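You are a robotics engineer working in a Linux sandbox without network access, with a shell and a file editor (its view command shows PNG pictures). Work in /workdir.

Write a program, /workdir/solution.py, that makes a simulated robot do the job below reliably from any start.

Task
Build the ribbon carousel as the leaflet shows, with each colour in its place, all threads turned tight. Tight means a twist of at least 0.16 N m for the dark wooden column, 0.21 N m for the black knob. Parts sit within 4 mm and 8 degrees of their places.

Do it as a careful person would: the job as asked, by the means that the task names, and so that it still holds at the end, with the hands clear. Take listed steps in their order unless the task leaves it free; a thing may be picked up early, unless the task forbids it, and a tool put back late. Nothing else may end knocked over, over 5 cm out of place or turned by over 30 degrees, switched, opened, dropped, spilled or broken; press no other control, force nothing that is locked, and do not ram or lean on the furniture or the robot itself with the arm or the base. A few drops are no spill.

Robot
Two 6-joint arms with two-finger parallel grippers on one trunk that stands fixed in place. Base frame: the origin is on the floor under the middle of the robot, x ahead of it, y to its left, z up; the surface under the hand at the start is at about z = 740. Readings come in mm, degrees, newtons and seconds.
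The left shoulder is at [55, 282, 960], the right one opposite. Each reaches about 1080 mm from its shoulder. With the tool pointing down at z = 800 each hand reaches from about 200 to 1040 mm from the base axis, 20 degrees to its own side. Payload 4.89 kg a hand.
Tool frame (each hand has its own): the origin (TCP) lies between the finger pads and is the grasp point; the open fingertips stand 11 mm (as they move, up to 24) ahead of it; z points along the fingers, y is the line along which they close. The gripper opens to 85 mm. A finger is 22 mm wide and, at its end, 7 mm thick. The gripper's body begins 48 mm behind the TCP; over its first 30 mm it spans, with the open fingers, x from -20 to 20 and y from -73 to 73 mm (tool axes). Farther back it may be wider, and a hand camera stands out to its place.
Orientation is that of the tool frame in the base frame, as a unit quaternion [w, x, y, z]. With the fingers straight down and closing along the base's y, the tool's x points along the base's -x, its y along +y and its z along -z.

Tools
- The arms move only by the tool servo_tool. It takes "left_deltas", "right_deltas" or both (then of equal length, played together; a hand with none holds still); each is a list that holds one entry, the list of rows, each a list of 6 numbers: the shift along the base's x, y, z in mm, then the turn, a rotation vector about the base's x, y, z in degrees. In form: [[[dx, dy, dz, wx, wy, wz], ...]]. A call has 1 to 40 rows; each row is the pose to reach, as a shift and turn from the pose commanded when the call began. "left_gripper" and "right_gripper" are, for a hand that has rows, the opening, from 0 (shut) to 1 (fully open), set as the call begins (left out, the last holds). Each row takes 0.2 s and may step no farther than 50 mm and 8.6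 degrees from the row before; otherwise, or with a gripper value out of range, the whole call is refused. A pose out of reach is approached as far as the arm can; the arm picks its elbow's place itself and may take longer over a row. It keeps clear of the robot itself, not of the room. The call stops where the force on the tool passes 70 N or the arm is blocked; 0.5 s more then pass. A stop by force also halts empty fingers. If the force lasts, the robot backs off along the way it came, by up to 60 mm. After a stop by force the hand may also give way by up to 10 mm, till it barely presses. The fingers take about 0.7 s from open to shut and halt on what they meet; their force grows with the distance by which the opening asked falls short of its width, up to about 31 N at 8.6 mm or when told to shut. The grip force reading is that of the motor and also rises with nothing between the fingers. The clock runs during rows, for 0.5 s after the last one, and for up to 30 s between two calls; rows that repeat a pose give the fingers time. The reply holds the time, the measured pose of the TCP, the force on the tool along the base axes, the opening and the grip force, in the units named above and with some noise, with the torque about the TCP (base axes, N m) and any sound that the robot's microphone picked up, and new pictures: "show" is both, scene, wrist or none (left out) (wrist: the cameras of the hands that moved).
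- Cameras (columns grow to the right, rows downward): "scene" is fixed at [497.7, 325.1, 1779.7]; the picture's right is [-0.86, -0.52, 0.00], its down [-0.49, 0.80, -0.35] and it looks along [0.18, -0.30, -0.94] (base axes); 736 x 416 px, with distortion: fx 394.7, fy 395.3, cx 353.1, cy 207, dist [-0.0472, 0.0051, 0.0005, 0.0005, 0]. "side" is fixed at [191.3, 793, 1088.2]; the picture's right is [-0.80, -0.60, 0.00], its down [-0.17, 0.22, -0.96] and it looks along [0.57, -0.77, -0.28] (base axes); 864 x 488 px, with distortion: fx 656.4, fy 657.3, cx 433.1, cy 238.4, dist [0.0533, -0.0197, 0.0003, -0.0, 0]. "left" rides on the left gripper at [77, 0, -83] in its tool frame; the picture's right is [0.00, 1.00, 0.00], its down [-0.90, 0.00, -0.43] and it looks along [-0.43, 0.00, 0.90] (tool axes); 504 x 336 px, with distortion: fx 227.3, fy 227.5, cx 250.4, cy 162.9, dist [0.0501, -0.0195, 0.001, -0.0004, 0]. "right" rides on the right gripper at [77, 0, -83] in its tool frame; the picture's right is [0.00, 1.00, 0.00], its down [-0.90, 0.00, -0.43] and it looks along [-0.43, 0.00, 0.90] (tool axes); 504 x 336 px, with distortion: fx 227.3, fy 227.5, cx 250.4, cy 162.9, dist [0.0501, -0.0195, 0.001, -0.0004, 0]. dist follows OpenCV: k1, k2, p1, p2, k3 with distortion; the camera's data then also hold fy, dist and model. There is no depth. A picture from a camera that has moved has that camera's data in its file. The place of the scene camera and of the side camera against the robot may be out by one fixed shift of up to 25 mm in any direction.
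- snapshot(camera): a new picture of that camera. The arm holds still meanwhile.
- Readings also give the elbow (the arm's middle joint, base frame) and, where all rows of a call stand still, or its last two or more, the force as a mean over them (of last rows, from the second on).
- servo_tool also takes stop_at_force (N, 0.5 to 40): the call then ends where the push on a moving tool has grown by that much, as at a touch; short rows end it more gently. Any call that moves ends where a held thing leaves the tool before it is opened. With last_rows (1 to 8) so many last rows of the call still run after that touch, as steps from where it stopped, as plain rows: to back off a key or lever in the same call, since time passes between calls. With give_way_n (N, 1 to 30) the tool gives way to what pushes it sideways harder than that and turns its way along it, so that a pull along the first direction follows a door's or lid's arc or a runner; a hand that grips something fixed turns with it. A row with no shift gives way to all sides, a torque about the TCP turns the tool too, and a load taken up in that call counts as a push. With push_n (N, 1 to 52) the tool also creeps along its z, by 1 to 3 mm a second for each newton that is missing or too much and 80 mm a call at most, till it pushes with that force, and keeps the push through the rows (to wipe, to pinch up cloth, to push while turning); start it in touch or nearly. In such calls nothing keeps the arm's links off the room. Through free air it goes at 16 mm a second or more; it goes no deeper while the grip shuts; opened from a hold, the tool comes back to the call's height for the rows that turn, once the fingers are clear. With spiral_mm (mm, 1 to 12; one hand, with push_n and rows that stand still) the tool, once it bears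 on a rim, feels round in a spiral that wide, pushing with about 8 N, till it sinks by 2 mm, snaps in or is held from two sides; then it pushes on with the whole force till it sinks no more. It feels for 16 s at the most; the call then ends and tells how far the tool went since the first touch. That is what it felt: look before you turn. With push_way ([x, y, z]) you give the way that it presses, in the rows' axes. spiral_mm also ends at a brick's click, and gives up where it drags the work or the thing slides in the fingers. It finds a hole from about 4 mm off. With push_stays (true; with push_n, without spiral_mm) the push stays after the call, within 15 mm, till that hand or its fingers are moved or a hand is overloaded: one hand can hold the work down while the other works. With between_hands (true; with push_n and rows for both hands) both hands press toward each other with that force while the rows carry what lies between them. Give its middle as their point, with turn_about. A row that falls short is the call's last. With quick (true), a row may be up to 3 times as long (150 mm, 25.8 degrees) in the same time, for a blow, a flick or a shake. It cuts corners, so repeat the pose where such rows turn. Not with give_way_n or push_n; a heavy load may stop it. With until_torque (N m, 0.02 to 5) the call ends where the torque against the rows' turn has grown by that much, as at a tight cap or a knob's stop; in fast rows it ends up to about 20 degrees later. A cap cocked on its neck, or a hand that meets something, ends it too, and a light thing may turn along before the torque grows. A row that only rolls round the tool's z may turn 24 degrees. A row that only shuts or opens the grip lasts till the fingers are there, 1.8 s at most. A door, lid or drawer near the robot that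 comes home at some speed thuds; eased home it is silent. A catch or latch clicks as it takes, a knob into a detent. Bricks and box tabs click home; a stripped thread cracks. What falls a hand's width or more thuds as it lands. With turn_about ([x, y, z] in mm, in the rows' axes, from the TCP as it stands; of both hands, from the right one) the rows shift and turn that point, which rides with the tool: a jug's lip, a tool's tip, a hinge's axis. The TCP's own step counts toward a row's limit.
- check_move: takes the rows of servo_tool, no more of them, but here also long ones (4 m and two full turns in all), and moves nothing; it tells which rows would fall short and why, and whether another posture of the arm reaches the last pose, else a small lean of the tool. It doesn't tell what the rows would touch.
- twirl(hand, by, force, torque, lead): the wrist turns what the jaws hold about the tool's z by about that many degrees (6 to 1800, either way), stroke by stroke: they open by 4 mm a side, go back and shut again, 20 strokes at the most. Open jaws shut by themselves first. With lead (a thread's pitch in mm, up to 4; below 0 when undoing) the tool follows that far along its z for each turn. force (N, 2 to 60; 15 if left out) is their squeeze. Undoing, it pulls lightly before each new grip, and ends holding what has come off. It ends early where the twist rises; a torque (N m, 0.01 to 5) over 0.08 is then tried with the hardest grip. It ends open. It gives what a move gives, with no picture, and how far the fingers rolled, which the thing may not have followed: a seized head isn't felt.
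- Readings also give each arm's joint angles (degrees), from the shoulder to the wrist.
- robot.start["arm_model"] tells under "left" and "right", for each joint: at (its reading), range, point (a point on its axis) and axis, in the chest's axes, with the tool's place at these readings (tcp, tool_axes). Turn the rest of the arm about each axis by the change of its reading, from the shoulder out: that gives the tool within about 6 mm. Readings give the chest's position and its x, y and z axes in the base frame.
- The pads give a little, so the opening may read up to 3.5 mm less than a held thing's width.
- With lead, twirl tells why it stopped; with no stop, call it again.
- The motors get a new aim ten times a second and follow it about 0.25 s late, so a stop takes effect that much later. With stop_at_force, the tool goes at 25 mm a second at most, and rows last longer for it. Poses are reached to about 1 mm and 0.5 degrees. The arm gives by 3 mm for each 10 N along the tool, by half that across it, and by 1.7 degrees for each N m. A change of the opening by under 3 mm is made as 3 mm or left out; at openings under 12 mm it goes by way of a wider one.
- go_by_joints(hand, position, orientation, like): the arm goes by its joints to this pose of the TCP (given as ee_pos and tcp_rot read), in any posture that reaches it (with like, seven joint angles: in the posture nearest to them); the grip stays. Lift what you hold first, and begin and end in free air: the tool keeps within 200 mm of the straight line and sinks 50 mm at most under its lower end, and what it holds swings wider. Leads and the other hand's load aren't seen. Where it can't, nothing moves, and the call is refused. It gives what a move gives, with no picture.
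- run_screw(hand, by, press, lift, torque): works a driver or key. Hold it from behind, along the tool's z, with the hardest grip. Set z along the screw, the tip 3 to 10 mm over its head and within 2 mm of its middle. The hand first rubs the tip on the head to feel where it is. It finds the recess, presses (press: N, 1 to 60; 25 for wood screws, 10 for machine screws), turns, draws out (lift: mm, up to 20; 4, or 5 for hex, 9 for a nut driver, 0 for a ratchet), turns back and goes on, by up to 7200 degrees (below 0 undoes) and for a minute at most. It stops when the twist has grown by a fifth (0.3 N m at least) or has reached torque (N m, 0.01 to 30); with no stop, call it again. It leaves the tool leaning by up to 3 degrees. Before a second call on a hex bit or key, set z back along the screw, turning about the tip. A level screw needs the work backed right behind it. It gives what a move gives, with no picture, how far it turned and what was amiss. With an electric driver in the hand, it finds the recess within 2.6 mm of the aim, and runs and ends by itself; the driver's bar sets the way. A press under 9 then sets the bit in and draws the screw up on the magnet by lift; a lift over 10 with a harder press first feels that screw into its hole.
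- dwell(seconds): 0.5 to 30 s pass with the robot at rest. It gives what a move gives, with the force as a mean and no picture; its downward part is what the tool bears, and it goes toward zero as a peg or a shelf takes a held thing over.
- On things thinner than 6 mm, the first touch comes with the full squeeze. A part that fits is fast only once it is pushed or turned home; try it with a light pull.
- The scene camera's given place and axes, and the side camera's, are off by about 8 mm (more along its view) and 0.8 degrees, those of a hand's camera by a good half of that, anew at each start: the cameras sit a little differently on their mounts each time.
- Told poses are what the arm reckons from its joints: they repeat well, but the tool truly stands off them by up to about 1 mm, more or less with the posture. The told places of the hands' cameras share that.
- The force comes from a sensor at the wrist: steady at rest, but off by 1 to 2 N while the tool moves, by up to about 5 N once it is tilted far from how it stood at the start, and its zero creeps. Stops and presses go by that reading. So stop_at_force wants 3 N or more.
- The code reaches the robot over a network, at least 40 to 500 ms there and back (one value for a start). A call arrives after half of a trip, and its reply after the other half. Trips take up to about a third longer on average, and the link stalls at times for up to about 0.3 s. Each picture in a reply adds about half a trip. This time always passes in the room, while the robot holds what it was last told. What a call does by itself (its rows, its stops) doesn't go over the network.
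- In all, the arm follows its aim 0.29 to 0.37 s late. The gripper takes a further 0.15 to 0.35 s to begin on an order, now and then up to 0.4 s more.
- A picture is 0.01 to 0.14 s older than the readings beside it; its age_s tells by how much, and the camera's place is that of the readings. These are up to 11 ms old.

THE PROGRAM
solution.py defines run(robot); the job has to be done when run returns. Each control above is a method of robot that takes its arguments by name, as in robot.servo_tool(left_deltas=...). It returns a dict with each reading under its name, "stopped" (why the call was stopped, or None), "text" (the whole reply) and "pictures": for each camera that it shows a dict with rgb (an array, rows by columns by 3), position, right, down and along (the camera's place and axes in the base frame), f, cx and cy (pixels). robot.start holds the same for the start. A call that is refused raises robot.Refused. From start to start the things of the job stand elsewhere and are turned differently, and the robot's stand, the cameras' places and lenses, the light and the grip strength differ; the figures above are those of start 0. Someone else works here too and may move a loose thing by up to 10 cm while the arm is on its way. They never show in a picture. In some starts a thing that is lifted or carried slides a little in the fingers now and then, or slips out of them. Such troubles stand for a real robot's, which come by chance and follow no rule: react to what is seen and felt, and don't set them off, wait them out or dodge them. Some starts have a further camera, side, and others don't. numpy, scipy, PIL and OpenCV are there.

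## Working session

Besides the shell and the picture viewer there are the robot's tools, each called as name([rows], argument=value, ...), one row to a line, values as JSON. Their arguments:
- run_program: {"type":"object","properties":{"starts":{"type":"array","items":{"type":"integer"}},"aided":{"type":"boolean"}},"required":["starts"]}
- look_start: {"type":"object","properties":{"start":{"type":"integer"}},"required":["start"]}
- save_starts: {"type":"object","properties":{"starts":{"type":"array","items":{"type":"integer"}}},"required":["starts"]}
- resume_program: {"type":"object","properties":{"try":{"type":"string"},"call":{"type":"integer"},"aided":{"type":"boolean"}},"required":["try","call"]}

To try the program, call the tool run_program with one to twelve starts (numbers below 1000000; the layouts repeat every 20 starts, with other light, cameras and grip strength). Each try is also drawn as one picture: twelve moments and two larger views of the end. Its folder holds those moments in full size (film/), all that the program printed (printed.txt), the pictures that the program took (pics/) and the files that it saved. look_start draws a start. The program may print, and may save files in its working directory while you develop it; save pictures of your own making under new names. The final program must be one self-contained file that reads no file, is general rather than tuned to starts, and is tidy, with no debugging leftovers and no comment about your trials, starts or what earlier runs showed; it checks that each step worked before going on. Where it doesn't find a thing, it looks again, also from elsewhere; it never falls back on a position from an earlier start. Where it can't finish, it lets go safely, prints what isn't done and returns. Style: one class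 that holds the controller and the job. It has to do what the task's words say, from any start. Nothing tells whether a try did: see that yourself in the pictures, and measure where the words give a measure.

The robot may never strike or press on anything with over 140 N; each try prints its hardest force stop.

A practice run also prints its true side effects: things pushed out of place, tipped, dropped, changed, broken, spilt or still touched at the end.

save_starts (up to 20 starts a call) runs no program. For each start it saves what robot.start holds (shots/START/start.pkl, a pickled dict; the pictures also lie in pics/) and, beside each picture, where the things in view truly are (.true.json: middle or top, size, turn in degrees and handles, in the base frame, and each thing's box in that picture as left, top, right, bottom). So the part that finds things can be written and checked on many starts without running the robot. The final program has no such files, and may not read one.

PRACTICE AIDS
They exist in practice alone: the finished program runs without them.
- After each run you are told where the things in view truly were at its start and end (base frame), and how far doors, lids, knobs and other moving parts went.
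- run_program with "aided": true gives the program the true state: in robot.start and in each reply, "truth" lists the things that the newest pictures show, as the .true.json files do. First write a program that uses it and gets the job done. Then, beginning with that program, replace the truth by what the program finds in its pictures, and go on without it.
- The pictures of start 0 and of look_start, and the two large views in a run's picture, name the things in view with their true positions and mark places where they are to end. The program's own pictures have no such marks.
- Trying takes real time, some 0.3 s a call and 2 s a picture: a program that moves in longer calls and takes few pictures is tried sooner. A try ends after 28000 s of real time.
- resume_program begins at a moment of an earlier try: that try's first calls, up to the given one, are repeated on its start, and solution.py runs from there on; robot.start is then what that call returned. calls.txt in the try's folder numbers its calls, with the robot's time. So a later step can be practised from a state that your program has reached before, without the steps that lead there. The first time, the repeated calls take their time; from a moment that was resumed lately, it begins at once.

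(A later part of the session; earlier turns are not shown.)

```bash
cd /workdir; md5sum solution.py dev/sol_025.py; ls dev; ls | head -50
```

```text
f89c0a1bfe502cfc7a819097121fa976  solution.py
25c621e112f6433f195827c620a9d205  dev/sol_025.py
a1.py
bare.pkl
base.py
data.py
dims.py
ds.py
e1.py
e2.py
e3.py
e4.py
e5.py
e6.py
e7.py
e8.py
ed.py
eng.py
geo.py
geo_old.py
k1.py
k2.py
k3.py
k4.py
k5.py
k6.py
k7.py
knob.pkl
knobposes.pkl
last_dev_build.py
leafcheck.py
lg.py
listtruth.py
mk.sh
o0.txt
o13.txt
o2.txt
o5.txt
o_spin.txt
o_stay.txt
old_p4_v1.py
p1_geo.py
p2_shapes.py
p3_vision.py
p4_job.bak019
p4_job.bak020
p4_job.bak022
p4_job.py
p9_dev.py
p9_drop.py
p9_x.py
pr.py
rep.py
s1.py
s2.py
s3.py
s4.py
s5.py
s6.py
s7.py
s8.py
s9.py
sheet.py
slips.py
sol_015.py
sol_022.py
sol_025.py
t1.py
t10.py
t11.py
t12.py
t13.py
t14.py
t15.py
t16.py
t17.py
t18.py
t19.py
t2.py
t20.py
t3.py
t4.py
t5.py
t6.py
t7.py
t8.py
t9.py
tf1.py
tq.py
tw1.py
tw2.py
tw3.py
tw4.py
tw5.py
w1.py
z.py
__pycache__
dev
pics
runs
shots
solution.py
start0
view
```

```bash
cd /workdir; cp solution.py dev/last_x_build.py; cp dev/sol_025.py solution.py; md5sum solution.py; cat dev/mk.sh; cat dev/p9_x.py; ls runs | tail -30
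```

```text
25c621e112f6433f195827c620a9d205  solution.py
#!/bin/sh
cd /workdir/dev; cat p1_geo.py p2_shapes.py p3_vision.py p4_job.py "$@" > ../solution.py; python -m py_compile ../solution.py; python -m pyflakes ../solution.py 2>/dev/null; wc -l ../solution.py

RATE = 8
class X(RibbonCarousel):
    def __init__(s, robot):
        s.robot = robot
        s.left, s.right = s.hands = [Record(name=n, side=d, load=None, held=None, white=None) for n, d in (('left', 1), ('right', -1))]
        s.read(robot.start)
        for h in s.hands: h.aim = h.tool
        s.out = []
    def read(s, r):
        super().read(r); s.r = r
    def st(s):
        h = s.right; t = []
        for k in range(3):
            s.stay(h, **(dict(show='wrist') if k == 2 else {})); t.append(h.twist)
        d = {t['name']: t for t in s.r['truth']}; y = lambda n: d.get(n, {}).get('yaw', 999)
        s.out.append('%.0f k%.0f col%.0f cov%.0f f%.0f T%.2f' % (yaw_and_lean(h.tool[:3, :3])[0], y('black knob'), y('dark wooden column'), y('three-armed cover'), y('carousel foot'), np.mean(t)))
        return np.mean(t)
def run(robot):
    x = X(robot); h = x.right
    x.roll(h, -260, 260 / 360 * THREAD_LEAD, RATE, until_torque=0.1)
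    for i in range(12):
        t = x.steady_twist(h); x.out.append('%.0f T%.2f' % (yaw_and_lean(h.tool[:3, :3])[0], t))
        if t > 0.31 or i == 5: break
        x.roll(h, -np.clip((0.305 - t) / 0.022, 2, 6), 0.4 * (i < 5), 3)
    x.st(); x.back_out(h, 42.5); x.st()
    print(' | '.join(x.out))
022_start158
022_start159
022_start160
022_start161
022_start162
022_start163
023_start156
024_start156
024_start158
024_start224
024_start85
024_start91
024_start92
024_start94
024_start98
025_start164
025_start165
025_start166
025_start167
025_start168
025_start169
025_start170
025_start171
025_start172
025_start173
025_start174
025_start175
026_start171
027_start171
028_start171
```

```bash
cd /workdir; wc -l dev/p4_job.py; sed -n 1,420p dev/p4_job.py
```

```text
808 dev/p4_job.py


# The job.

SAFE_HEIGHT = 902.0
WORK_AREA = ((370, 1020), (-600, 680))
THREAD_LEAD = 1.25
FIRM_TWIST = 0.31
STROKE_YAW = 130.0
SPINDLE_TOP = 142.0
COLUMN_BODY = 105.0
STUD_TOP = 145.0
TRIES = 8
LEAFLET = np.array([(0.6 * z, y, z) for y in range(-240, 241, 15) for z in range(0, 280, 15)])

# The leaflet's order. Sockets are named by their bearing from the one opposite the name plate.
BACK, LEFT, RIGHT = 0, 120, -120
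STACKING = (('blue', RIGHT), ('red', LEFT), ('purple', BACK), ('orange', RIGHT), ('teal', LEFT),
            ('yellow', BACK), ('green', RIGHT), ('pink', LEFT))


def thing(name, kind, shape, at=None, **more):
    return Record(name=name, kind=kind, shape=shape, skin=skin(shape.lumps), pose=at, mounted=None, **more)


def build_plan():
    """The parts in their order. Heights are those of a part's underside over the foot's.

    place: where it ends; entry: where it first meets its peg or hole; rest: how far it goes by being lowered;
    pinch, width: where the pads take it; pegs: what it goes onto; tight: the least twist of its thread.
    """
    def part(name, kind, shape, place, entry, pinch, width, pegs=(), rest=None, tight=None):
        return thing(name, kind, shape, place=np.array(place, float), entry=entry, rest=rest or place[2], pegs=pegs,
                     pinch=np.array(pinch, float), width=width, tight=tight, dead_ends=[], offered=False,
                     done=False)

    column = part('dark wooden column', 'column', column_shape(), 20 * UP, 36, 87 * UP, 25.5, rest=25, tight=0.16)
    spindles = {socket: part(f'{name} spindle', 'spindle', spindle_shape(), SOCKET_RADIUS * heading(socket) + 20 * UP,
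                             36, 104 * UP, 10) for name, socket in (('back', BACK), ('left', LEFT), ('right', RIGHT))}
    plan = [column, *spindles.values()]
    levels = dict.fromkeys(spindles, 36)
    for colour, socket in STACKING:
        height = SPOOL_HEIGHTS[colour]
        plan.append(part(f'{colour} spool', 'spool', spool_shape(colour),
                         SOCKET_RADIUS * heading(socket) + levels[socket] * UP, SPINDLE_TOP,
                         max(height - 6, 16.5) * UP, 48, [spindles[socket]]))
        levels[socket] += height
    plan.append(part('cover', 'cover', cover_shape(), 125 * UP, STUD_TOP, (30, 0, 6), 26, plan[:4]))
    plan.append(part('black knob', 'knob', knob_shape(), 134 * UP, STUD_TOP, 18 * UP, 31.5, [column], 141, 0.21))
    return plan


class RibbonCarousel:
    """Builds the carousel. A step that fails raises RuntimeError, and its part is then begun anew."""

    def __init__(self, robot):
        self.robot = robot
        self.left, self.right = self.hands = [Record(name=name, side=side, load=None, held=None, white=None)
                                              for name, side in (('left', 1), ('right', -1))]
        self.read(robot.start)
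        for hand in self.hands:
            picture = robot.start['pictures'][hand.name]
            hand.aim = hand.tool
            hand.seat = pose((picture['position'] - hand.tool[:3, 3]) @ self.camera_axes(picture))
            hand.shoulder = np.add(robot.start['chest position'], robot.start['arm_model'][hand.name]['point'][0])
        self.foot = thing('foot', 'foot', foot_shape())
        self.parts = build_plan()
        self.fixtures, self.spots, self.bare_spots = [], [], []

    # Moving

    def read(self, reply):
        for hand in self.hands:
            w, x, y, z = reply[f'{hand.name}_tcp_rot']
            hand.tool = pose(reply[f'{hand.name}_ee_pos'], Rotation.from_quat([x, y, z, w]).as_matrix())
            hand.opening = reply[f'{hand.name}_opening']
            hand.twist = reply[f'{hand.name}_wrist_torque'][2]

    def drive(self, hand, rows, opening=None, **options):
        """Plays rows and keeps track of the commanded pose, from which the next rows will count."""
        options[f'{hand.name}_deltas'] = [np.round(rows, 3).tolist()]
        if opening is not None:
            options[f'{hand.name}_gripper'] = float(np.clip(opening / 85, 0, 1))
        reply = self.robot.servo_tool(**options)
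        self.read(reply)
        aim = pose(hand.aim[:3, 3] + rows[-1][:3], turn(rows[-1][3:]) @ hand.aim[:3, :3])
        lag, askew = (hand.tool - aim)[:3, 3], turn_vector(hand.tool[:3, :3] @ aim[:3, :3].T)
        hand.astray = bool(reply['stopped']) or norm(lag) > 1.3 or norm(askew) > 0.7
        hand.aim = hand.tool if hand.astray else pose(aim[:3, 3] + lag / 4, turn(askew / 4) @ aim[:3, :3])
        if hand.load and hand.opening < min(hand.load.width, 25) - 5:
            part, hand.load = hand.load, None
            part.pose = shifted(part.pose, (hand.tool @ hand.held - part.pose)[:3, 3] * (1, 1, 0))
            raise RuntimeError(f'the {part.name} left the fingers')
        return reply

    def stay(self, hand, opening=None, **options):
        return self.drive(hand, np.zeros((1, 6)), opening, **options)

    def go(self, hand, goal, opening=None, pace=45):
        """Moves straight through free air."""
        (yaw, lean), (goal_yaw, goal_lean) = yaw_and_lean(hand.aim[:3, :3]), yaw_and_lean(goal[:3, :3])
        shift = (goal - hand.aim)[:3, 3]
        sweep = abs(goal_yaw - yaw) + norm(goal_lean - lean)
        if sweep > 165:
            middle = tool_axes((yaw + goal_yaw) / 2, (lean + goal_lean) / 2)
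            self.go(hand, pose(hand.aim[:3, 3] + shift / 2, middle), opening, pace)
            return self.go(hand, goal, None, pace)
        count = int(max(norm(shift) / pace, sweep / 8)) + 1
        rows = [np.r_[shift * t, turn_vector(tool_axes(yaw + (goal_yaw - yaw) * t, lean + (goal_lean - lean) * t)
                                             @ hand.aim[:3, :3].T)] for t in np.arange(1, count + 1) / count]
        self.drive(hand, rows, opening)
        if norm((goal - hand.tool)[:3, 3]) > 15:
            raise RuntimeError(f'the {hand.name} hand did not get where it should')

    def reach(self, hand, goal):
        self.go(hand, goal)
        if hand.astray:
            self.go(hand, goal)

    def feel(self, hand, stages, force=3.5):
        """Goes through stages of (TCP place, mm a row) till the hand meets something; tells whether it did."""
        path = [hand.aim[:3, 3]]
        for place, pace in stages:
            path += list(np.linspace(path[-1], place, int(norm(place - path[-1]) / pace) + 2)[1:])
        rows = np.hstack([path[1:] - path[0], np.zeros((len(path) - 1, 3))])
        return bool(self.drive(hand, rows, stop_at_force=force)['stopped'])

    def roll(self, hand, angle, sink=0.0, rate=23, **options):
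        count = int(abs(angle) / rate) + 1
        return self.drive(hand, np.outer(np.arange(1, count + 1) / count, (0, 0, -sink, 0, 0, angle)), **options)

    def raised(self, tool, part=None, held=None):
        """The pose, raised if need be till the hand and the part in it pass above everything."""
        points = [piece.points for piece in gripper(20)] + ([apply(held, part.skin)] if part else [])
        return shifted(tool, UP * max(0, SAFE_HEIGHT - apply(tool, np.vstack(points))[:, 2].min()))

    def travel(self, hand, goal, opening=None):
        """Goes up, across above everything, and gently down; tells whether it met something there."""
        start, end = (self.raised(m, hand.load, hand.held) for m in (hand.aim, goal))
        if start[2, 3] > hand.aim[2, 3] + 3:
            self.go(hand, start)
        self.go(hand, end, opening)
        return end[2, 3] > goal[2, 3] + 0.1 and self.feel(hand, [(goal[:3, 3], 20)], 5)

    def back_out(self, hand, opening):
        """Opens and draws back along the fingers."""
        hand.load = None
        self.stay(hand, opening)
        self.go(hand, shifted(hand.aim, -40 * hand.aim[:3, 2]), pace=20)

    def park(self, hand):
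        """Puts down what the hand still holds and takes it out of the way."""
        if hand.load:
            attitude = (hand.tool @ hand.held)[:3, :3]
            if hand.held[2, 2] < -0.7:
                attitude = swing(attitude[:, 2], UP) @ attitude
            self.set_down(hand, [rot @ attitude for rot in upright_ways(20)])
        goal = pose((560, 400 * hand.side, 1040), DOWN)
        if norm((goal - hand.tool)[:3, 3]) > 20:
            self.travel(hand, goal, 85)

    def other(self, hand):
        return self.left if hand is self.right else self.right

    def use(self, hand):
        self.park(self.other(hand))
        return hand

    # Looking

    @staticmethod
    def camera_axes(picture):
        return Rotation.from_matrix(np.array([picture[key] for key in ('right', 'down', 'along')]).T).as_matrix()

    def look(self, hand):
        picture = self.stay(hand, show='wrist')['pictures'][hand.name]
        view = Record(rgb=picture['rgb'], focal=np.array([picture['f'], picture['fy']]), dist=picture['dist'],
                      centre=np.array([picture['cx'], picture['cy']]), tool=hand.tool, opening=hand.opening,
                      camera=pose(hand.tool[:3, 3], self.camera_axes(picture)) @ hand.seat)
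        develop(view, table_white(view.rgb) if hand.white is None else hand.white)
        return view

    def look_from(self, hand, tool, point):
        """Looks at a point from about this pose, but at a safe height and within reach."""
        for _ in range(2):
            tool = brought_in_reach(hand, self.raised(tool, hand.load, hand.held), point)
        self.travel(hand, tool, None if hand.load else 85)
        return self.look(hand)

    def look_down(self, hand, point, yaw, back=0, aside=0, height=0):
        """Looks with the camera above a point, or so far behind and beside it."""
        place = point + (CAMERA_OFFSET - back) * heading(yaw) + aside * heading(yaw + 90)
        return self.look_from(hand, pose((*place[:2], height), tool_axes(yaw)), point)

    def overview(self, hand, x, y):
        return self.look_from(hand, pose((x, y, 1065), tool_axes(0, (0, 15, 0))), (x - 100, y, TABLE))

    def survey(self, hand, y):
        return [self.overview(hand, x, y) for x in (520, 680, 830)]

    def standing(self, but=None):
        """All that is known to stand on the table."""
        away = (self.left.load, self.right.load, but)
        return [t for t in (self.foot, *self.parts, *self.fixtures)
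                if t.pose is not None and not any(t is other for other in away)]

    def screens(self, part, at):
        """What may hide a part from the camera."""
        near = [t for t in self.standing(part) if norm((t.pose - at)[:2, 3]) < 200 and t is not self.foot]
        loads = [(hand.load.shape.lumps, hand.tool @ hand.held) for hand in self.hands
                 if hand.load and hand.load is not part]
        return [(t.shape.lumps, t.pose) for t in near] + loads

    def refine(self, part, start, views):
        """Fits a loose part; quality tells how well both its edges and its colours agree."""
        shape, lying = part.shape, tilt(start) > 50
        lean = 2 if part.kind == 'knob' or part.kind in ('spindle', 'column') and not lying else 8
        spin = 8 if lying or part.kind == 'cover' else 0
        others = self.screens(part, start)
        found = fit(shape, start, views, (6, 6, 5, lean, lean, spin), pose(centre(shape, start)), others)
        if lying:
            found.pose = on_its_side(found.pose)
        elif tilt(found.pose) < (2.5 if part.kind == 'cover' else 4.5):
            level = swing(found.pose[:3, 2], UP) @ found.pose[:3, :3]
            start = centred(shape, centre(shape, found.pose), level)
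            found = fit(shape, start, views, (3, 3, 3, 0, 0, spin), None, others, (2.5, 2))
        colours = probe_scores(shape.lying if lying else shape.probes, found.pose[None, :3, 3],
                               found.pose[None, :3, :3], views, bool(shape.lying))[0]
        found.quality = colours * found.support
        return found

    def make_out(self, part, start, views):
        """Like refine, but also tries the other attitudes in which a part would look much the same."""
        if part.kind == 'knob':
            starts = [centred(part.shape, centre(part.shape, start), rot)
                      for rot in [np.eye(3), *lying_ways(range(0, 360, 30))]]
            return max((self.refine(part, way, views) for way in starts), key=lambda found: found.support)
        if part.kind == 'column' and tilt(start) > 50:
            starts = start, on_its_side(end_for_end(start, COLUMN_BODY))
            return max((self.refine(part, way, views) for way in starts),
                       key=lambda found: found.support + 2 * np.mean([stud_contrast(v, found.pose) for v in views]))
        return self.refine(part, start, views)

    def recognise(self, part, views, area):
        """Searches the views for a loose part, standing or lying, and notes its pose, or None."""
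        shape = part.shape
        taken = [centre(t.shape, t.pose) for t in self.standing(part) if t.kind == part.kind]
        rests = [(5, False), (3, True), (24, False), (26, True)]
        if part.kind == 'cover':
            taken.append(self.foot.pose[:3, 3] + 10 * UP)
            rests = [(16, False), (5, False)]
        best, part.pose = 0.25, None
        for level, lying in rests:
            for score, start in search(shape, views, area, TABLE + level, lying):
                if score > best and all(norm(centre(shape, start) - other) > max(20, shape.radius) for other in taken):
                    found = self.make_out(part, start, views)
                    if found.quality > best:
                        best, part.pose = found.quality, found.pose
            if best > 0.65:
                break
        return part.pose is not None

    def hunt(self, part):
        first = self.hand_for(part)
        for hand, y in product((first, self.other(first)), (330, 40)):
            if self.recognise(part, self.survey(self.use(hand), y * hand.side), WORK_AREA):
                return
        raise RuntimeError(f'the {part.name} is nowhere to be seen')

    def locate(self, part):
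        """Looks at a loose part from two sides, following it if it has moved. Gives the hand and its views."""
        for _ in range(4):
            if part.pose is None:
                self.hunt(part)
            hand = self.use(self.hand_for(part))
            middle = centre(part.shape, part.pose)
            height = middle[2] + part.shape.height / 2 + 80
            inward = -hand.side * np.clip(abs(middle[1]) - 345, 0, 55)
            stands = [(45, -55), (45, 55)] + [(125, 0)] * (tilt(part.pose) > 50)
            views = [self.look_down(hand, middle, 0, back, inward + aside, height) for back, aside in stands]
            found = self.make_out(part, part.pose, views)
            if found.quality > 0.4 and min(found.supports) > 0.4:
                part.pose = found.pose
                return hand, views
            if self.recognise(part, views, around(middle)) and norm(centre(part.shape, part.pose) - middle) < 25:
                return hand, views
        raise RuntimeError(f'the {part.name} could not be made out')

    def set_foot(self, at):
        self.foot.pose = at
        for part in self.parts:
            if part.mounted is not None:
                part.pose = at @ part.mounted

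    def fit_foot(self, views, start):
        self.set_foot(start)
        return fit(self.foot.shape, start, views, (6, 6, 0, 0, 0, 3), None, self.screens(self.foot, start))

    def track_foot(self, views):
        """Measures the foot anew, which may have spun with a thread or been moved; tells whether it was found."""
        old = self.foot.pose
        found = self.fit_foot(views, old)
        if found.support < 0.88:
            others = [self.fit_foot(views, found.pose @ pose(rot=spun(spin))) for spin in (-7, -14, -21, -28, 7)]
            best = max(others, key=lambda f: f.support)
            if best.support > found.support + 0.04:
                found = best
        if found.support < 0.6:
            for _, start in search(self.foot.shape, views, around(old[:3, 3]), TABLE, most=2):
                turned_by = wrap(bearing(start[:3, 0]) - bearing(old[:3, 0]), 120)
                for spin in (0, turned_by):
                    other = self.fit_foot(views, pose(start[:3, 3], spun(spin) @ old[:3, :3]))
                    found = max(found, other, key=lambda f: f.support)
        self.set_foot(found.pose if found.support > 0.5 else old)
        return found.support > 0.5

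    def look_at_foot(self, hand, yaw):
        for height, back in ((1000, 50), (1000, 50), (1100, 60), (1060, 0)):
            aim = self.foot.pose[:3, 3]
            view = self.look_down(hand, aim, yaw, back, 0, height)
            if self.track_foot([view]) and norm(self.foot.pose[:3, 3] - aim) < 25:
                return view
        raise RuntimeError('the foot could not be made out')

    def calibrate(self, hand):
        """Finds how the camera sits on the hand by looking at the foot while the wrist rolls."""
        middle = self.foot.pose[:3, 3]
        views = []
        for yaw, height in ((0, 260), (-120, 260), (-120, 120), (0, 120), (120, 120), (120, 260)):
            self.go(hand, brought_in_reach(hand, pose(middle + height * UP, tool_axes(yaw)), middle), 85)
            views.append(self.look(hand))
        found = fit(self.foot.shape, self.foot.pose, views, (10, 10, 0, 0, 0, 5),
                    reaches=(30, 30, 20, 14, 8, 4, 2.5, 2), calibrate=True)
        if min(found.supports) < 0.6:
            return None
        hand.seat = hand.seat @ found.seat
        choices = np.array([spun(a) @ found.pose[:3, :3] for a in (0, 120, 240)])
        plate = probe_scores(self.foot.shape.probes, np.tile(found.pose[:3, 3], (3, 1)), choices, views, False)
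        self.foot.pose = pose(found.pose[:3, 3], choices[plate.argmax()])
        return found.seat

    def get_bearings(self):
        """Finds the foot, calibrates each hand's camera on it, and finds that hand's parts."""
        for hand in self.hands:
            self.use(hand)
            views = self.survey(hand, 300 * hand.side)
            hand.white = np.mean([table_white(view.rgb) for view in views], 0)
            for y in (0, 100, -100):
                overview = [self.overview(hand, 680, y)]
                feet = search(self.foot.shape, overview, WORK_AREA, TABLE, most=1)
                if feet:
                    self.foot.pose = self.fit_foot(overview, feet[0][1]).pose
                    correction = self.calibrate(hand)
                    if correction is not None:
                        break
            else:
                raise RuntimeError('the foot could not be found')
            for view in views:
                view.camera = view.camera @ correction
                develop(view, hand.white)
            for part in self.parts:
                if self.hand_for(part) is hand and self.recognise(part, views, WORK_AREA):
                    self.note_spot(part)
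            xs = self.foot.pose[0, 3] + np.arange(-250, 101, 25)
            places = np.array(list(product(xs, np.arange(10, 421, 25) * hand.side, [TABLE])))
            self.bare_spots += list(bare_places(views, places))

    def note_spot(self, part):
        """Remembers where a part stood as a spot to set things on, and its holder as an obstacle."""
        if tilt(part.pose) < 1 and part.kind != 'knob':
            self.spots.append(part.pose[:3, 3])
            if part.kind in ('spindle', 'cover'):
                profile = [(12, 0), (12, 16)] if part.kind == 'spindle' else [(19, -10), (19, 0)]
                self.fixtures.append(thing('holder', 'holder', Record(lumps=[turned(profile, None)]), part.pose))

    def hand_for(self, part):
        holders = [hand for hand in self.hands if hand.load is part]
        if holders:
            return holders[0]
        usual = self.left if part.kind == 'spool' else self.right
        if part.pose is None:
            return usual
        place = part.pose[:3, 3]
        far = not part.offered and norm((place - usual.shoulder)[:2]) > 880
        if abs(place[1]) > 200 or far:
            return self.left if place[1] > 0 else self.right
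        return usual

    # Taking and carrying

    def obstacles(self, but):
        """Points on all other things. The leaflet leans somewhere beyond the foot and what has rolled there."""
        own = apply(but.pose, but.skin) - self.foot.pose[:3, 3]
        beyond = own[np.abs(own[:, 1]) < 150, 0].max(initial=150) + 20
        leaflet = self.foot.pose[:3, 3] + LEAFLET + (beyond, 0, 0)
        return np.vstack([leaflet, *(apply(t.pose, t.skin) for t in self.standing(but))])

    def choose(self, hand, part, options, least=-1.0):
        """The best of some ways to hold a part, each with its pose at, its grip, an opening and a merit.

        The best has most room and least turn, and hasn't failed before. Those that the arm can't take, lift
        from or draw back from are left out.
        """
        points = self.obstacles(part)
        best, best_merit = None, -np.inf
        for option in options:
            tool = option.at @ option.grip
            yaw, lean = yaw_and_lean(tool[:3, :3])
            wrist = tool[:3, 3] - WRIST_LENGTH * tool[:3, 2]
            failures = sum(norm((tool - m)[:3, 3]) < 15 and norm((tool - m)[:3, :3]) < 0.5 for m in part.dead_ends)
            merit = option.merit - 0.02 * abs(yaw) - 8 * failures
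            if (merit + 10 <= best_merit or abs(yaw) > 125 or norm(lean) > 62 or swings_out(hand, tool)
                    or wrist[2] < 970 and norm((wrist - self.foot.pose[:3, 3])[:2]) < 230
                    or apply(tool, gripper(20)[-1].points)[:, 2].min() < TABLE + 12
                    or not in_reach(hand, tool) or not in_reach(hand, self.raised(tool @ pose(-40 * UP)))
                    or not in_reach(hand, self.raised(tool, part, inv(option.grip)))):
                continue
            room = clearance(tool, option.opening, points)
            if room > least and room + merit > best_merit:
                best, best_merit = option, room + merit
```

```bash
cd /workdir; sed -n 420,808p dev/p4_job.py
```

```text
                best, best_merit = option, room + merit
        return best

    @staticmethod
    def grips(part, at, spins, pitches):
        return [Record(at=at, grip=grip_on(part, spin, pitch), opening=part.width + gap, merit=0.2 * gap - 0.5 * pitch)
                for pitch, spin, gap in product(pitches, spins, (16, 9))]

    @staticmethod
    def crosswise_grips(part):
        """Grips from above on a lying part; best at its middle, with the camera toward its lower end."""
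        shares = (0.5, 0.3, 0.7) if part.shape.height > 60 else (0.5,)
        return [Record(at=part.pose, grip=grip_on(part, spin, (90 + lean) * sign, share), opening=part.width + gap,
                       merit=0.2 * gap - 0.2 * abs(lean) - 10 * abs(share - 0.5) + 1.5 * sign)
                for (spin, sign), lean, share, gap in product(((0, 1), (180, -1)), (0, -25, 25), shares, (16, 9))]

    def seatings(self, part, grip):
        """The ways to hold a part where it is let go on the foot.

        A spool is let go where the palm nears the spindle's tip, and slides the rest of the way.
        """
        height = part.rest
        if part.kind == 'spool':
            height = max(height, SPINDLE_TOP - 42 + 20 * abs(grip[2, 0]) - grip[2, 3])
        return [Record(at=self.foot.pose @ pose((*part.place[:2], height), spun(spin)), spin=spin, grip=grip,
                       opening=part.width + 11, merit=0) for spin in range(0, 360, 120 if part.kind == 'cover' else 15)]

    def pitches(self, hand, part, choices):
        """Those pitches of a grip with which the arm can mount a part; all of them if none seems to do."""
        return [pitch for pitch in choices
                if self.choose(hand, part, self.seatings(part, grip_on(part, 0, pitch)), 2)] or choices

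    def take(self, hand, part, views, option):
        """Grips a part, looking at it again on the way down, and lifts it."""
        if option is None:
            raise RuntimeError(f'the {part.name} is out of reach')
        part.pose = option.at
        part.dead_ends.append(option.at @ option.grip)

        def grip_and_hover():
            grip = part.pose @ option.grip
            body = apply(part.pose, part.skin)
            between = norm((body - apply(grip, PAD_OFFSET * UP))[:, :2], axis=1) < 30
            floor = body[between, 2].min(initial=TABLE + 6) + 1.5
            lowest = min(apply(grip, finger.points)[:, 2].min() for finger in gripper(round(part.width))[:5:4])
            grip = shifted(grip, UP * max(0, floor - lowest))
            nearest = apply(inv(grip) @ part.pose, part.skin)[:, 2].min()
            return grip, shifted(grip, grip[:3, 2] * max(nearest - 42, -70))

        if self.travel(hand, grip_and_hover()[1], option.opening):
            raise RuntimeError(f'something is in the way to the {part.name}')
        found = self.refine(part, part.pose, views + [self.look(hand)])
        if found.supports[-1] < min(0.5, 0.7 * found.support):
            raise RuntimeError(f'the {part.name} has moved')
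        part.pose = found.pose
        grip, hover = grip_and_hover()
        self.reach(hand, hover)
        self.feel(hand, [(grip[:3, 3], 8)], 4)
        check = fit(part.shape, part.pose, [self.look(hand)], (3, 3, 0, 0, 0, 0), pose(centre(part.shape, part.pose)),
                    self.screens(part, part.pose))
        if norm((grip - hand.tool)[:3, 3]) > 4 or check.support < 0.3 or norm((check.pose - part.pose)[:3, 3]) > 4:
            self.go(hand, hover, pace=15)
            raise RuntimeError(f'the fingers did not get round the {part.name}')
        self.close_on(hand, part, option.opening)
        hand.load, hand.held = part, squared(part, inv(hand.tool) @ part.pose)
        part.dead_ends.clear()
        self.go(hand, shifted(hand.aim, 30 * UP), pace=12)

    def close_on(self, hand, part, opening):
        self.stay(hand, 0)
        if abs(hand.opening - part.width) > 4:
            self.back_out(hand, opening)
            raise RuntimeError(f'the fingers missed the {part.name}')

    def spots_for(self, hand, bare_merit):
        """Level spots on a hand's side with their merits: on the bare table, or where parts have stood."""
        own = [spot for spot in self.spots if (spot - self.foot.pose[:3, 3])[1] * hand.side > 0]
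        spots = [((a + b) / 2, 2 * (a is b)) for a, b in combinations_with_replacement(own, 2)]
        return spots + [(spot, bare_merit) for spot in self.bare_spots if spot[1] * hand.side > -150]

    def set_down(self, hand, attitudes, slants=(), bare_merit=-1):
        """Puts the load on a free spot in one of some attitudes, or else back where it was.

        It prefers a spot where a grip at one of the slants has room.
        """
        part = hand.load
        taken = KDTree(self.obstacles(part)[:, :2])
        poses = [(part.pose, 0)]
        for (spot, merit), rot in product(self.spots_for(hand, bare_merit), attitudes):
            body = (part.skin - centre(part.shape, pose())) @ rot.T
            at = centred(part.shape, spot - UP * body[:, 2].min(), rot)
            axis = apply(at, np.linspace(0 * UP, part.shape.height * UP, 9))
            gap = taken.query(axis[:, :2])[0].min() - part.shape.radius
            if gap > 8:
                roomy = bool(slants and self.choose(hand, part, self.grips(part, at, [0], slants), 8))
                poses.append((at, merit + min(gap, 30) / 5 + 30 * roomy))
        back, *options = [Record(at=at, grip=inv(hand.held), opening=part.width + 16, merit=merit)
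                          for at, merit in poses]
        for _ in range(2):
            best = self.choose(hand, part, options, 6)
            if best is None:
                break
            if self.let_down(hand, best):
                return
            options = [other for other in options if norm(((other.at - best.at) @ best.grip)[:3, 3]) > 80]
        if not (self.choose(hand, part, [back]) and self.let_down(hand, back)):
            raise RuntimeError(f'there is no room to put the {part.name} down')

    def let_down(self, hand, option):
        """Lowers the load and lets go of it, but only if it comes to rest where it should; tells whether it did."""
        tool = option.at @ option.grip
        if self.travel(hand, shifted(tool, 14 * UP)) or not self.feel(hand, [(tool[:3, 3] - 16 * UP, 1.5)]):
            return False
        hand.load.pose = hand.tool @ hand.held
        self.back_out(hand, option.opening)
        return True

    def move_clear(self, hand, part):
        """Grips a small part however it lies and puts it where it shows better and has room."""
        part.dead_ends.clear()
        part.pose = centred(part.shape, centre(part.shape, part.pose), np.eye(3))
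        option = self.choose(hand, part, self.grips(part, part.pose, range(0, 360, 15), [0]))
        if option is None or self.travel(hand, option.at @ option.grip, option.opening):
            raise RuntimeError(f'the fingers did not get round the {part.name}')
        self.stay(hand, 0)
        hand.load, hand.held = part, inv(option.grip)
        self.set_down(hand, upright_ways(20), bare_merit=10)

    def lay_down(self, hand, slants):
        lying = lying_ways(range(-120, 121, 20))
        self.set_down(hand, lying + [rot @ spun(180) for rot in lying], slants, 6)

    def stand_up(self, hand, part, views):
        """One step with a part that lies on its side: takes it aslant and rights it, or first turns it for that."""
        ends = [part.pose]
        if part.kind in ('spool', 'spindle'):
            ends.append(on_its_side(end_for_end(part.pose, part.shape.height)))
        slants = self.pitches(hand, part, (35, 45, 55)) if part.shape.height > 60 else [35]
        option = self.choose(hand, part, [grip for at in ends for grip in self.grips(part, at, [0], slants)], 5)
        if option:
            self.take(hand, part, views, option)
            if part.kind != 'spindle':
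                self.measure_load(hand, self.look(hand))
                self.set_down(hand, upright_ways(20))
        else:
            grips = self.crosswise_grips(part)
            self.take(hand, part, views, self.choose(hand, part, grips, 1) or self.choose(hand, part, grips))
            self.lay_down(hand, slants)

    def fetch(self, part):
        """Takes a part in a grip with which the arm can also mount it, and tells with which hand.

        A tilt of the knob doesn't show well, so it is first put down on a level spot. From its head it is
        first laid on its side.
        """
        level = part.kind != 'knob'
        for _ in range(7):
            hand, views = self.locate(part)
            spins = range(0, 360, 120 if part.kind == 'cover' else 15)
            if part.kind == 'knob' and len(part.dead_ends) > 1:
                self.move_clear(hand, part)
            elif tilt(part.pose) > 50:
                self.stand_up(hand, part, views)
            elif part.kind == 'knob' and all(bore_shows(view, part.shape, part.pose) for view in views):
                grips = [grip for a in spins for grip in self.grips(part, part.pose @ pose(rot=spun(a)), [0], [35])]
                self.take(hand, part, views, self.choose(hand, part, grips))
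                self.lay_down(hand, [35])
            else:
                grips = self.grips(part, part.pose, spins, self.pitches(hand, part, (0, 12, 24, 35)))
                self.take(hand, part, views, self.choose(hand, part, grips))
                if not level:
                    self.set_down(hand, upright_ways(20))
            if hand.load:
                return hand
            level = True
        raise RuntimeError(f'the {part.name} would not stand up')

    def measure_load(self, hand, view):
        """Measures how the load sits in the fingers now, where it may have slid or swivelled."""
        part, pads, at = hand.load, view.tool @ pose(PAD_OFFSET * UP), view.tool @ hand.held
        if part.kind == 'spindle':
            hand.held = hand.held @ pose(UP * rod_slide(view, part.shape, at))
            return
        swivels = [0] if part.kind == 'knob' else (0, -7, 7, -15, 15)
        slack = dict(spool=(2, 0.3, 3, 0.3, 3, 0), cover=(2, 0.5, 3, 0.5, 3, 0.7),
                     column=(0.7, 0.3, 4, 0.3, 1, 0), knob=(0.3, 0.3, 3, 0, 0, 0))[part.kind]
        plumb = pose(pads[:3, 3], swing(pads[:3, 2], -UP) @ pads[:3, :3])
        best, others = None, [(t.shape.lumps, t.pose) for t in self.parts if t.mounted is not None]
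        for swivel, slide in product(swivels, (0, 5, -5, 10, 16, 22)):
            start = shifted(pads @ nudge((0, 0, 0, 0, swivel, 0)) @ inv(pads) @ at, -slide * UP)
            found = fit(part.shape, start, [view], slack, plumb, others)
            if best is None or found.support > best.support + 0.04:
                best = found
            if best.support > 0.85:
                break
        if best.support > 0.4:
            hand.held = inv(view.tool) @ best.pose

    # Mounting

    def peg_tip(self, hand, peg, yaw):
        """Looks straight down on a spindle or on the column's stud and tells where its tip is."""
        tip = UP * peg.shape.height
        view = self.look_down(hand, apply(peg.pose, tip), yaw, 0, 0, 945)
        found = fit(peg.shape, peg.pose, [view], (2, 2, 0, 0, 0, 0), None, self.screens(peg, peg.pose), (4, 2.5, 2))
        return apply(found.pose if found.support > 0.4 else peg.pose, tip)

    def insert(self, hand, part):
        """Carries the load over the foot and lowers it into its place."""
        for search_width in (3, 5, 7):
            option = self.choose(hand, part, self.seatings(part, inv(hand.held)))
            if option is None:
                break
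            yaw = yaw_and_lean((option.at @ option.grip)[:3, :3])[0]
            view = self.look_at_foot(hand, yaw)
            if part.kind != 'spindle':
                self.measure_load(hand, view)
            tips = [self.peg_tip(hand, peg, yaw) for peg in part.pegs]
            ahead = bearing(self.foot.pose[:3, 0])
            askew = sum(wrap(bearing(tip - tips[0]) - ahead, 120) / 3 for tip in tips[1:])

            def entry():
                mouth = tips[0] if tips else apply(self.foot.pose, part.place)
                return pose((*mouth[:2], TABLE + part.entry), spun(ahead + askew + option.spin))

            self.travel(hand, shifted(entry(), 8 * UP) @ inv(hand.held))
            close = self.look(hand)
            self.measure_load(hand, close)
            if not tips:
                self.track_foot([close])
            part.offered = True
            if self.lower(hand, part, entry(), self.seatings(part, inv(hand.held))[0].at[:3, 3], search_width):
                return self.back_out(hand, option.opening)
            self.go(hand, shifted(hand.aim, 25 * UP), pace=10)
        if part.kind in ('column', 'spool', 'knob'):
            self.set_down(hand, upright_ways(20))
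        raise RuntimeError(f'the {part.name} would not go into its place')

    def lower(self, hand, part, entry, end, search_width):
        """Lowers the load from above its entry pose to its end place; tells whether it went in."""
        def down_to(*stages, force=3.5):
            self.feel(hand, [(place - hand.tool[:3, :3] @ hand.held[:3, 3], pace) for place, pace in stages], force)

        def place():
            return (hand.tool @ hand.held)[:3, 3]

        mouth, depth = entry[:3, 3], entry[2, 3] - end[2]
        self.reach(hand, shifted(entry, max(4, place()[2] - mouth[2]) * UP) @ inv(hand.held))
        down_to((mouth + 3 * UP, 3), (mouth - min(depth + 2, 8) * UP, 1))
        caught = place()[2] > mouth[2] - min(depth / 2, 6.5)
        if part.kind == 'cover':
            self.measure_load(hand, self.look(hand))
            if caught or tilt(hand.tool @ hand.held) > 2.5:
                return False
        elif caught:
            self.drive(hand, np.zeros((3, 6)), push_n=5, spiral_mm=search_width, push_way=[0, 0, -1])
            self.measure_load(hand, self.look(hand))
            if place()[2] > mouth[2] - min(depth / 2, 4):
                return False
        if part.kind == 'spool':
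            aligned = np.r_[end[:2], max(place()[2] - 12, end[2] + 3)]
            down_to((aligned, 4), (end + 3 * UP, 15), (end - 2 * UP, 1.5), force=5)
        elif place()[2] > end[2] + 1.5:
            down_to((np.r_[place()[:2] if caught else mouth[:2], end[2] - 2], 2), force=5)
        return place()[2] < mouth[2] - min(depth / 2, 10)

    def confirm(self, hand, part, highest):
        """Tells whether a part is seen in its place, with its underside no higher than this, and notes where it is."""
        yaw = yaw_and_lean(hand.tool[:3, :3])[0]
        lowest, lean = part.place[2], 3 if part.kind in ('spool', 'cover') else 0.5
        expected = pose((*part.place[:2], (lowest + highest) / 2))
        part.mounted = None
        for aside in (0, 50, -50):
            view = self.look_down(hand, apply(self.foot.pose, part.place), yaw, 45, aside, 950)
            part.pose = self.foot.pose @ expected
            self.track_foot([view])
            start = self.foot.pose @ expected
            found = fit(part.shape, start, [view], (1, 1, 4, lean, lean, 3 * (part.kind == 'cover')), None,
                        self.screens(part, start))
            seen = inv(self.foot.pose) @ found.pose
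            if (found.support > 0.45 and lowest - 3 < seen[2, 3] < highest + 3 and tilt(seen) < 4
                    and norm((seen[:3, 3] - part.place)[:2]) < 3.5 and abs(bearing(seen[:3, 0])) < 4.5):
                part.mounted = pose((*(seen[:2, 3] if part.kind == 'spool' else part.place[:2]), lowest))
                self.set_foot(self.foot.pose)
                return True
        part.pose = found.pose
        return False

    def steady_twist(self, hand):
        readings = []
        for _ in range(3):
            self.stay(hand)
            readings.append(hand.twist)
        return np.mean(readings)

    def screw_down(self, hand, part):
        """Turns a part down its thread, stroke by stroke, and then in small steps till the twist is firm.

        The column has to go right to its stop, or the knob would turn it farther, and the cover with it.
        """
        opening, travel = part.width + 11, part.rest - part.place[2]

        def grip(sunk):
            height = part.rest - sunk + part.pinch[2] + PAD_OFFSET
            return pose(self.foot.pose[:3, 3] + height * UP, tool_axes(STROKE_YAW))

        if not in_reach(hand, grip(-10)):
            hand = self.use(self.other(hand))
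            self.look_at_foot(hand, 0)
        self.travel(hand, grip(-32), opening)
        self.reach(hand, grip(-32))
        if self.feel(hand, [(grip(0)[:3, 3], 8)], 4):
            self.back_out(hand, opening)
            raise RuntimeError(f'the fingers did not get round the {part.name}')
        zero = self.steady_twist(hand)
        turned_by, twists = 0.0, None
        while turned_by < 360 * (travel / THREAD_LEAD + 3):
            self.close_on(hand, part, opening)
            yaw = STROKE_YAW
            while yaw > 10 - STROKE_YAW:
                if twists is None:
                    angle = STROKE_YAW + yaw
                    if self.roll(hand, -angle, angle / 360 * THREAD_LEAD, 8, until_torque=0.1)['stopped']:
                        twists = []
                else:
                    twists.append(self.steady_twist(hand) - zero)
                    snug_steps = sum(twist > part.tight for twist in twists)
                    if twists[-1] > FIRM_TWIST or snug_steps > 14 or len(twists) > 24:
                        self.back_out(hand, opening)
                        if max(twists) < 1.15 * part.tight:
                            raise RuntimeError(f'the {part.name} did not come tight')
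                        return
                    angle = np.clip((1.45 * part.tight - twists[-1]) / 0.022, 2, 6)
                    self.roll(hand, -angle, 0.4 * (len(twists) < 6), 3)
                    if len(twists) > 3 and max(twists) < 0.06:
                        twists = None
                now = yaw_and_lean(hand.tool[:3, :3])[0]
                turned_by, yaw = turned_by + yaw - now, now
            self.stay(hand, opening)
            sunk = min(travel, turned_by / 360 * THREAD_LEAD)
            self.roll(hand, STROKE_YAW - yaw, (hand.aim - grip(sunk))[2, 3])
        self.back_out(hand, opening)
        raise RuntimeError(f'the {part.name} turns without coming tight')

    def mount(self, part):
        hand = self.use(self.hand_for(part))
        if hand.load or not (part.offered and self.confirm(hand, part, part.rest)):
            if not hand.load:
                part.offered = False
                hand = self.fetch(part)
            self.insert(hand, part)
            if not self.confirm(hand, part, part.rest):
                raise RuntimeError(f'the {part.name} does not sit in its place')
        if part.tight:
            self.screw_down(hand, part)
            if not self.confirm(hand, part, part.place[2]):
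                raise RuntimeError(f'the {part.name} has not gone all the way down')

    def inspect(self, part):
        if not self.confirm(self.use(self.hand_for(part)), part, part.rest):
            raise RuntimeError(f'the {part.name} has not stayed in its place')

    def attempt(self, step, *arguments, tries=TRIES):
        """Runs a step till it works; tells whether it did."""
        for _ in range(tries):
            try:
                step(*arguments)
                return True
            except (RuntimeError, self.robot.Refused) as trouble:
                print(f'Trouble: {trouble}.')
        return False

    def run(self):
        if self.attempt(self.get_bearings, tries=2):
            for part in self.parts:
                part.done = self.attempt(self.mount, part)
                if not part.done:
                    break
            else:
                cover = self.parts[-2]
                cover.done = self.attempt(self.inspect, cover, tries=1)
        for hand in self.hands:
            self.attempt(self.park, hand, tries=2)
        missing = [part.name for part in self.parts if not part.done]
        print('Not done: ' + ', '.join(missing) + '.' if missing else 'The carousel is built.')


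def run(robot):
    RibbonCarousel(robot).run()
```

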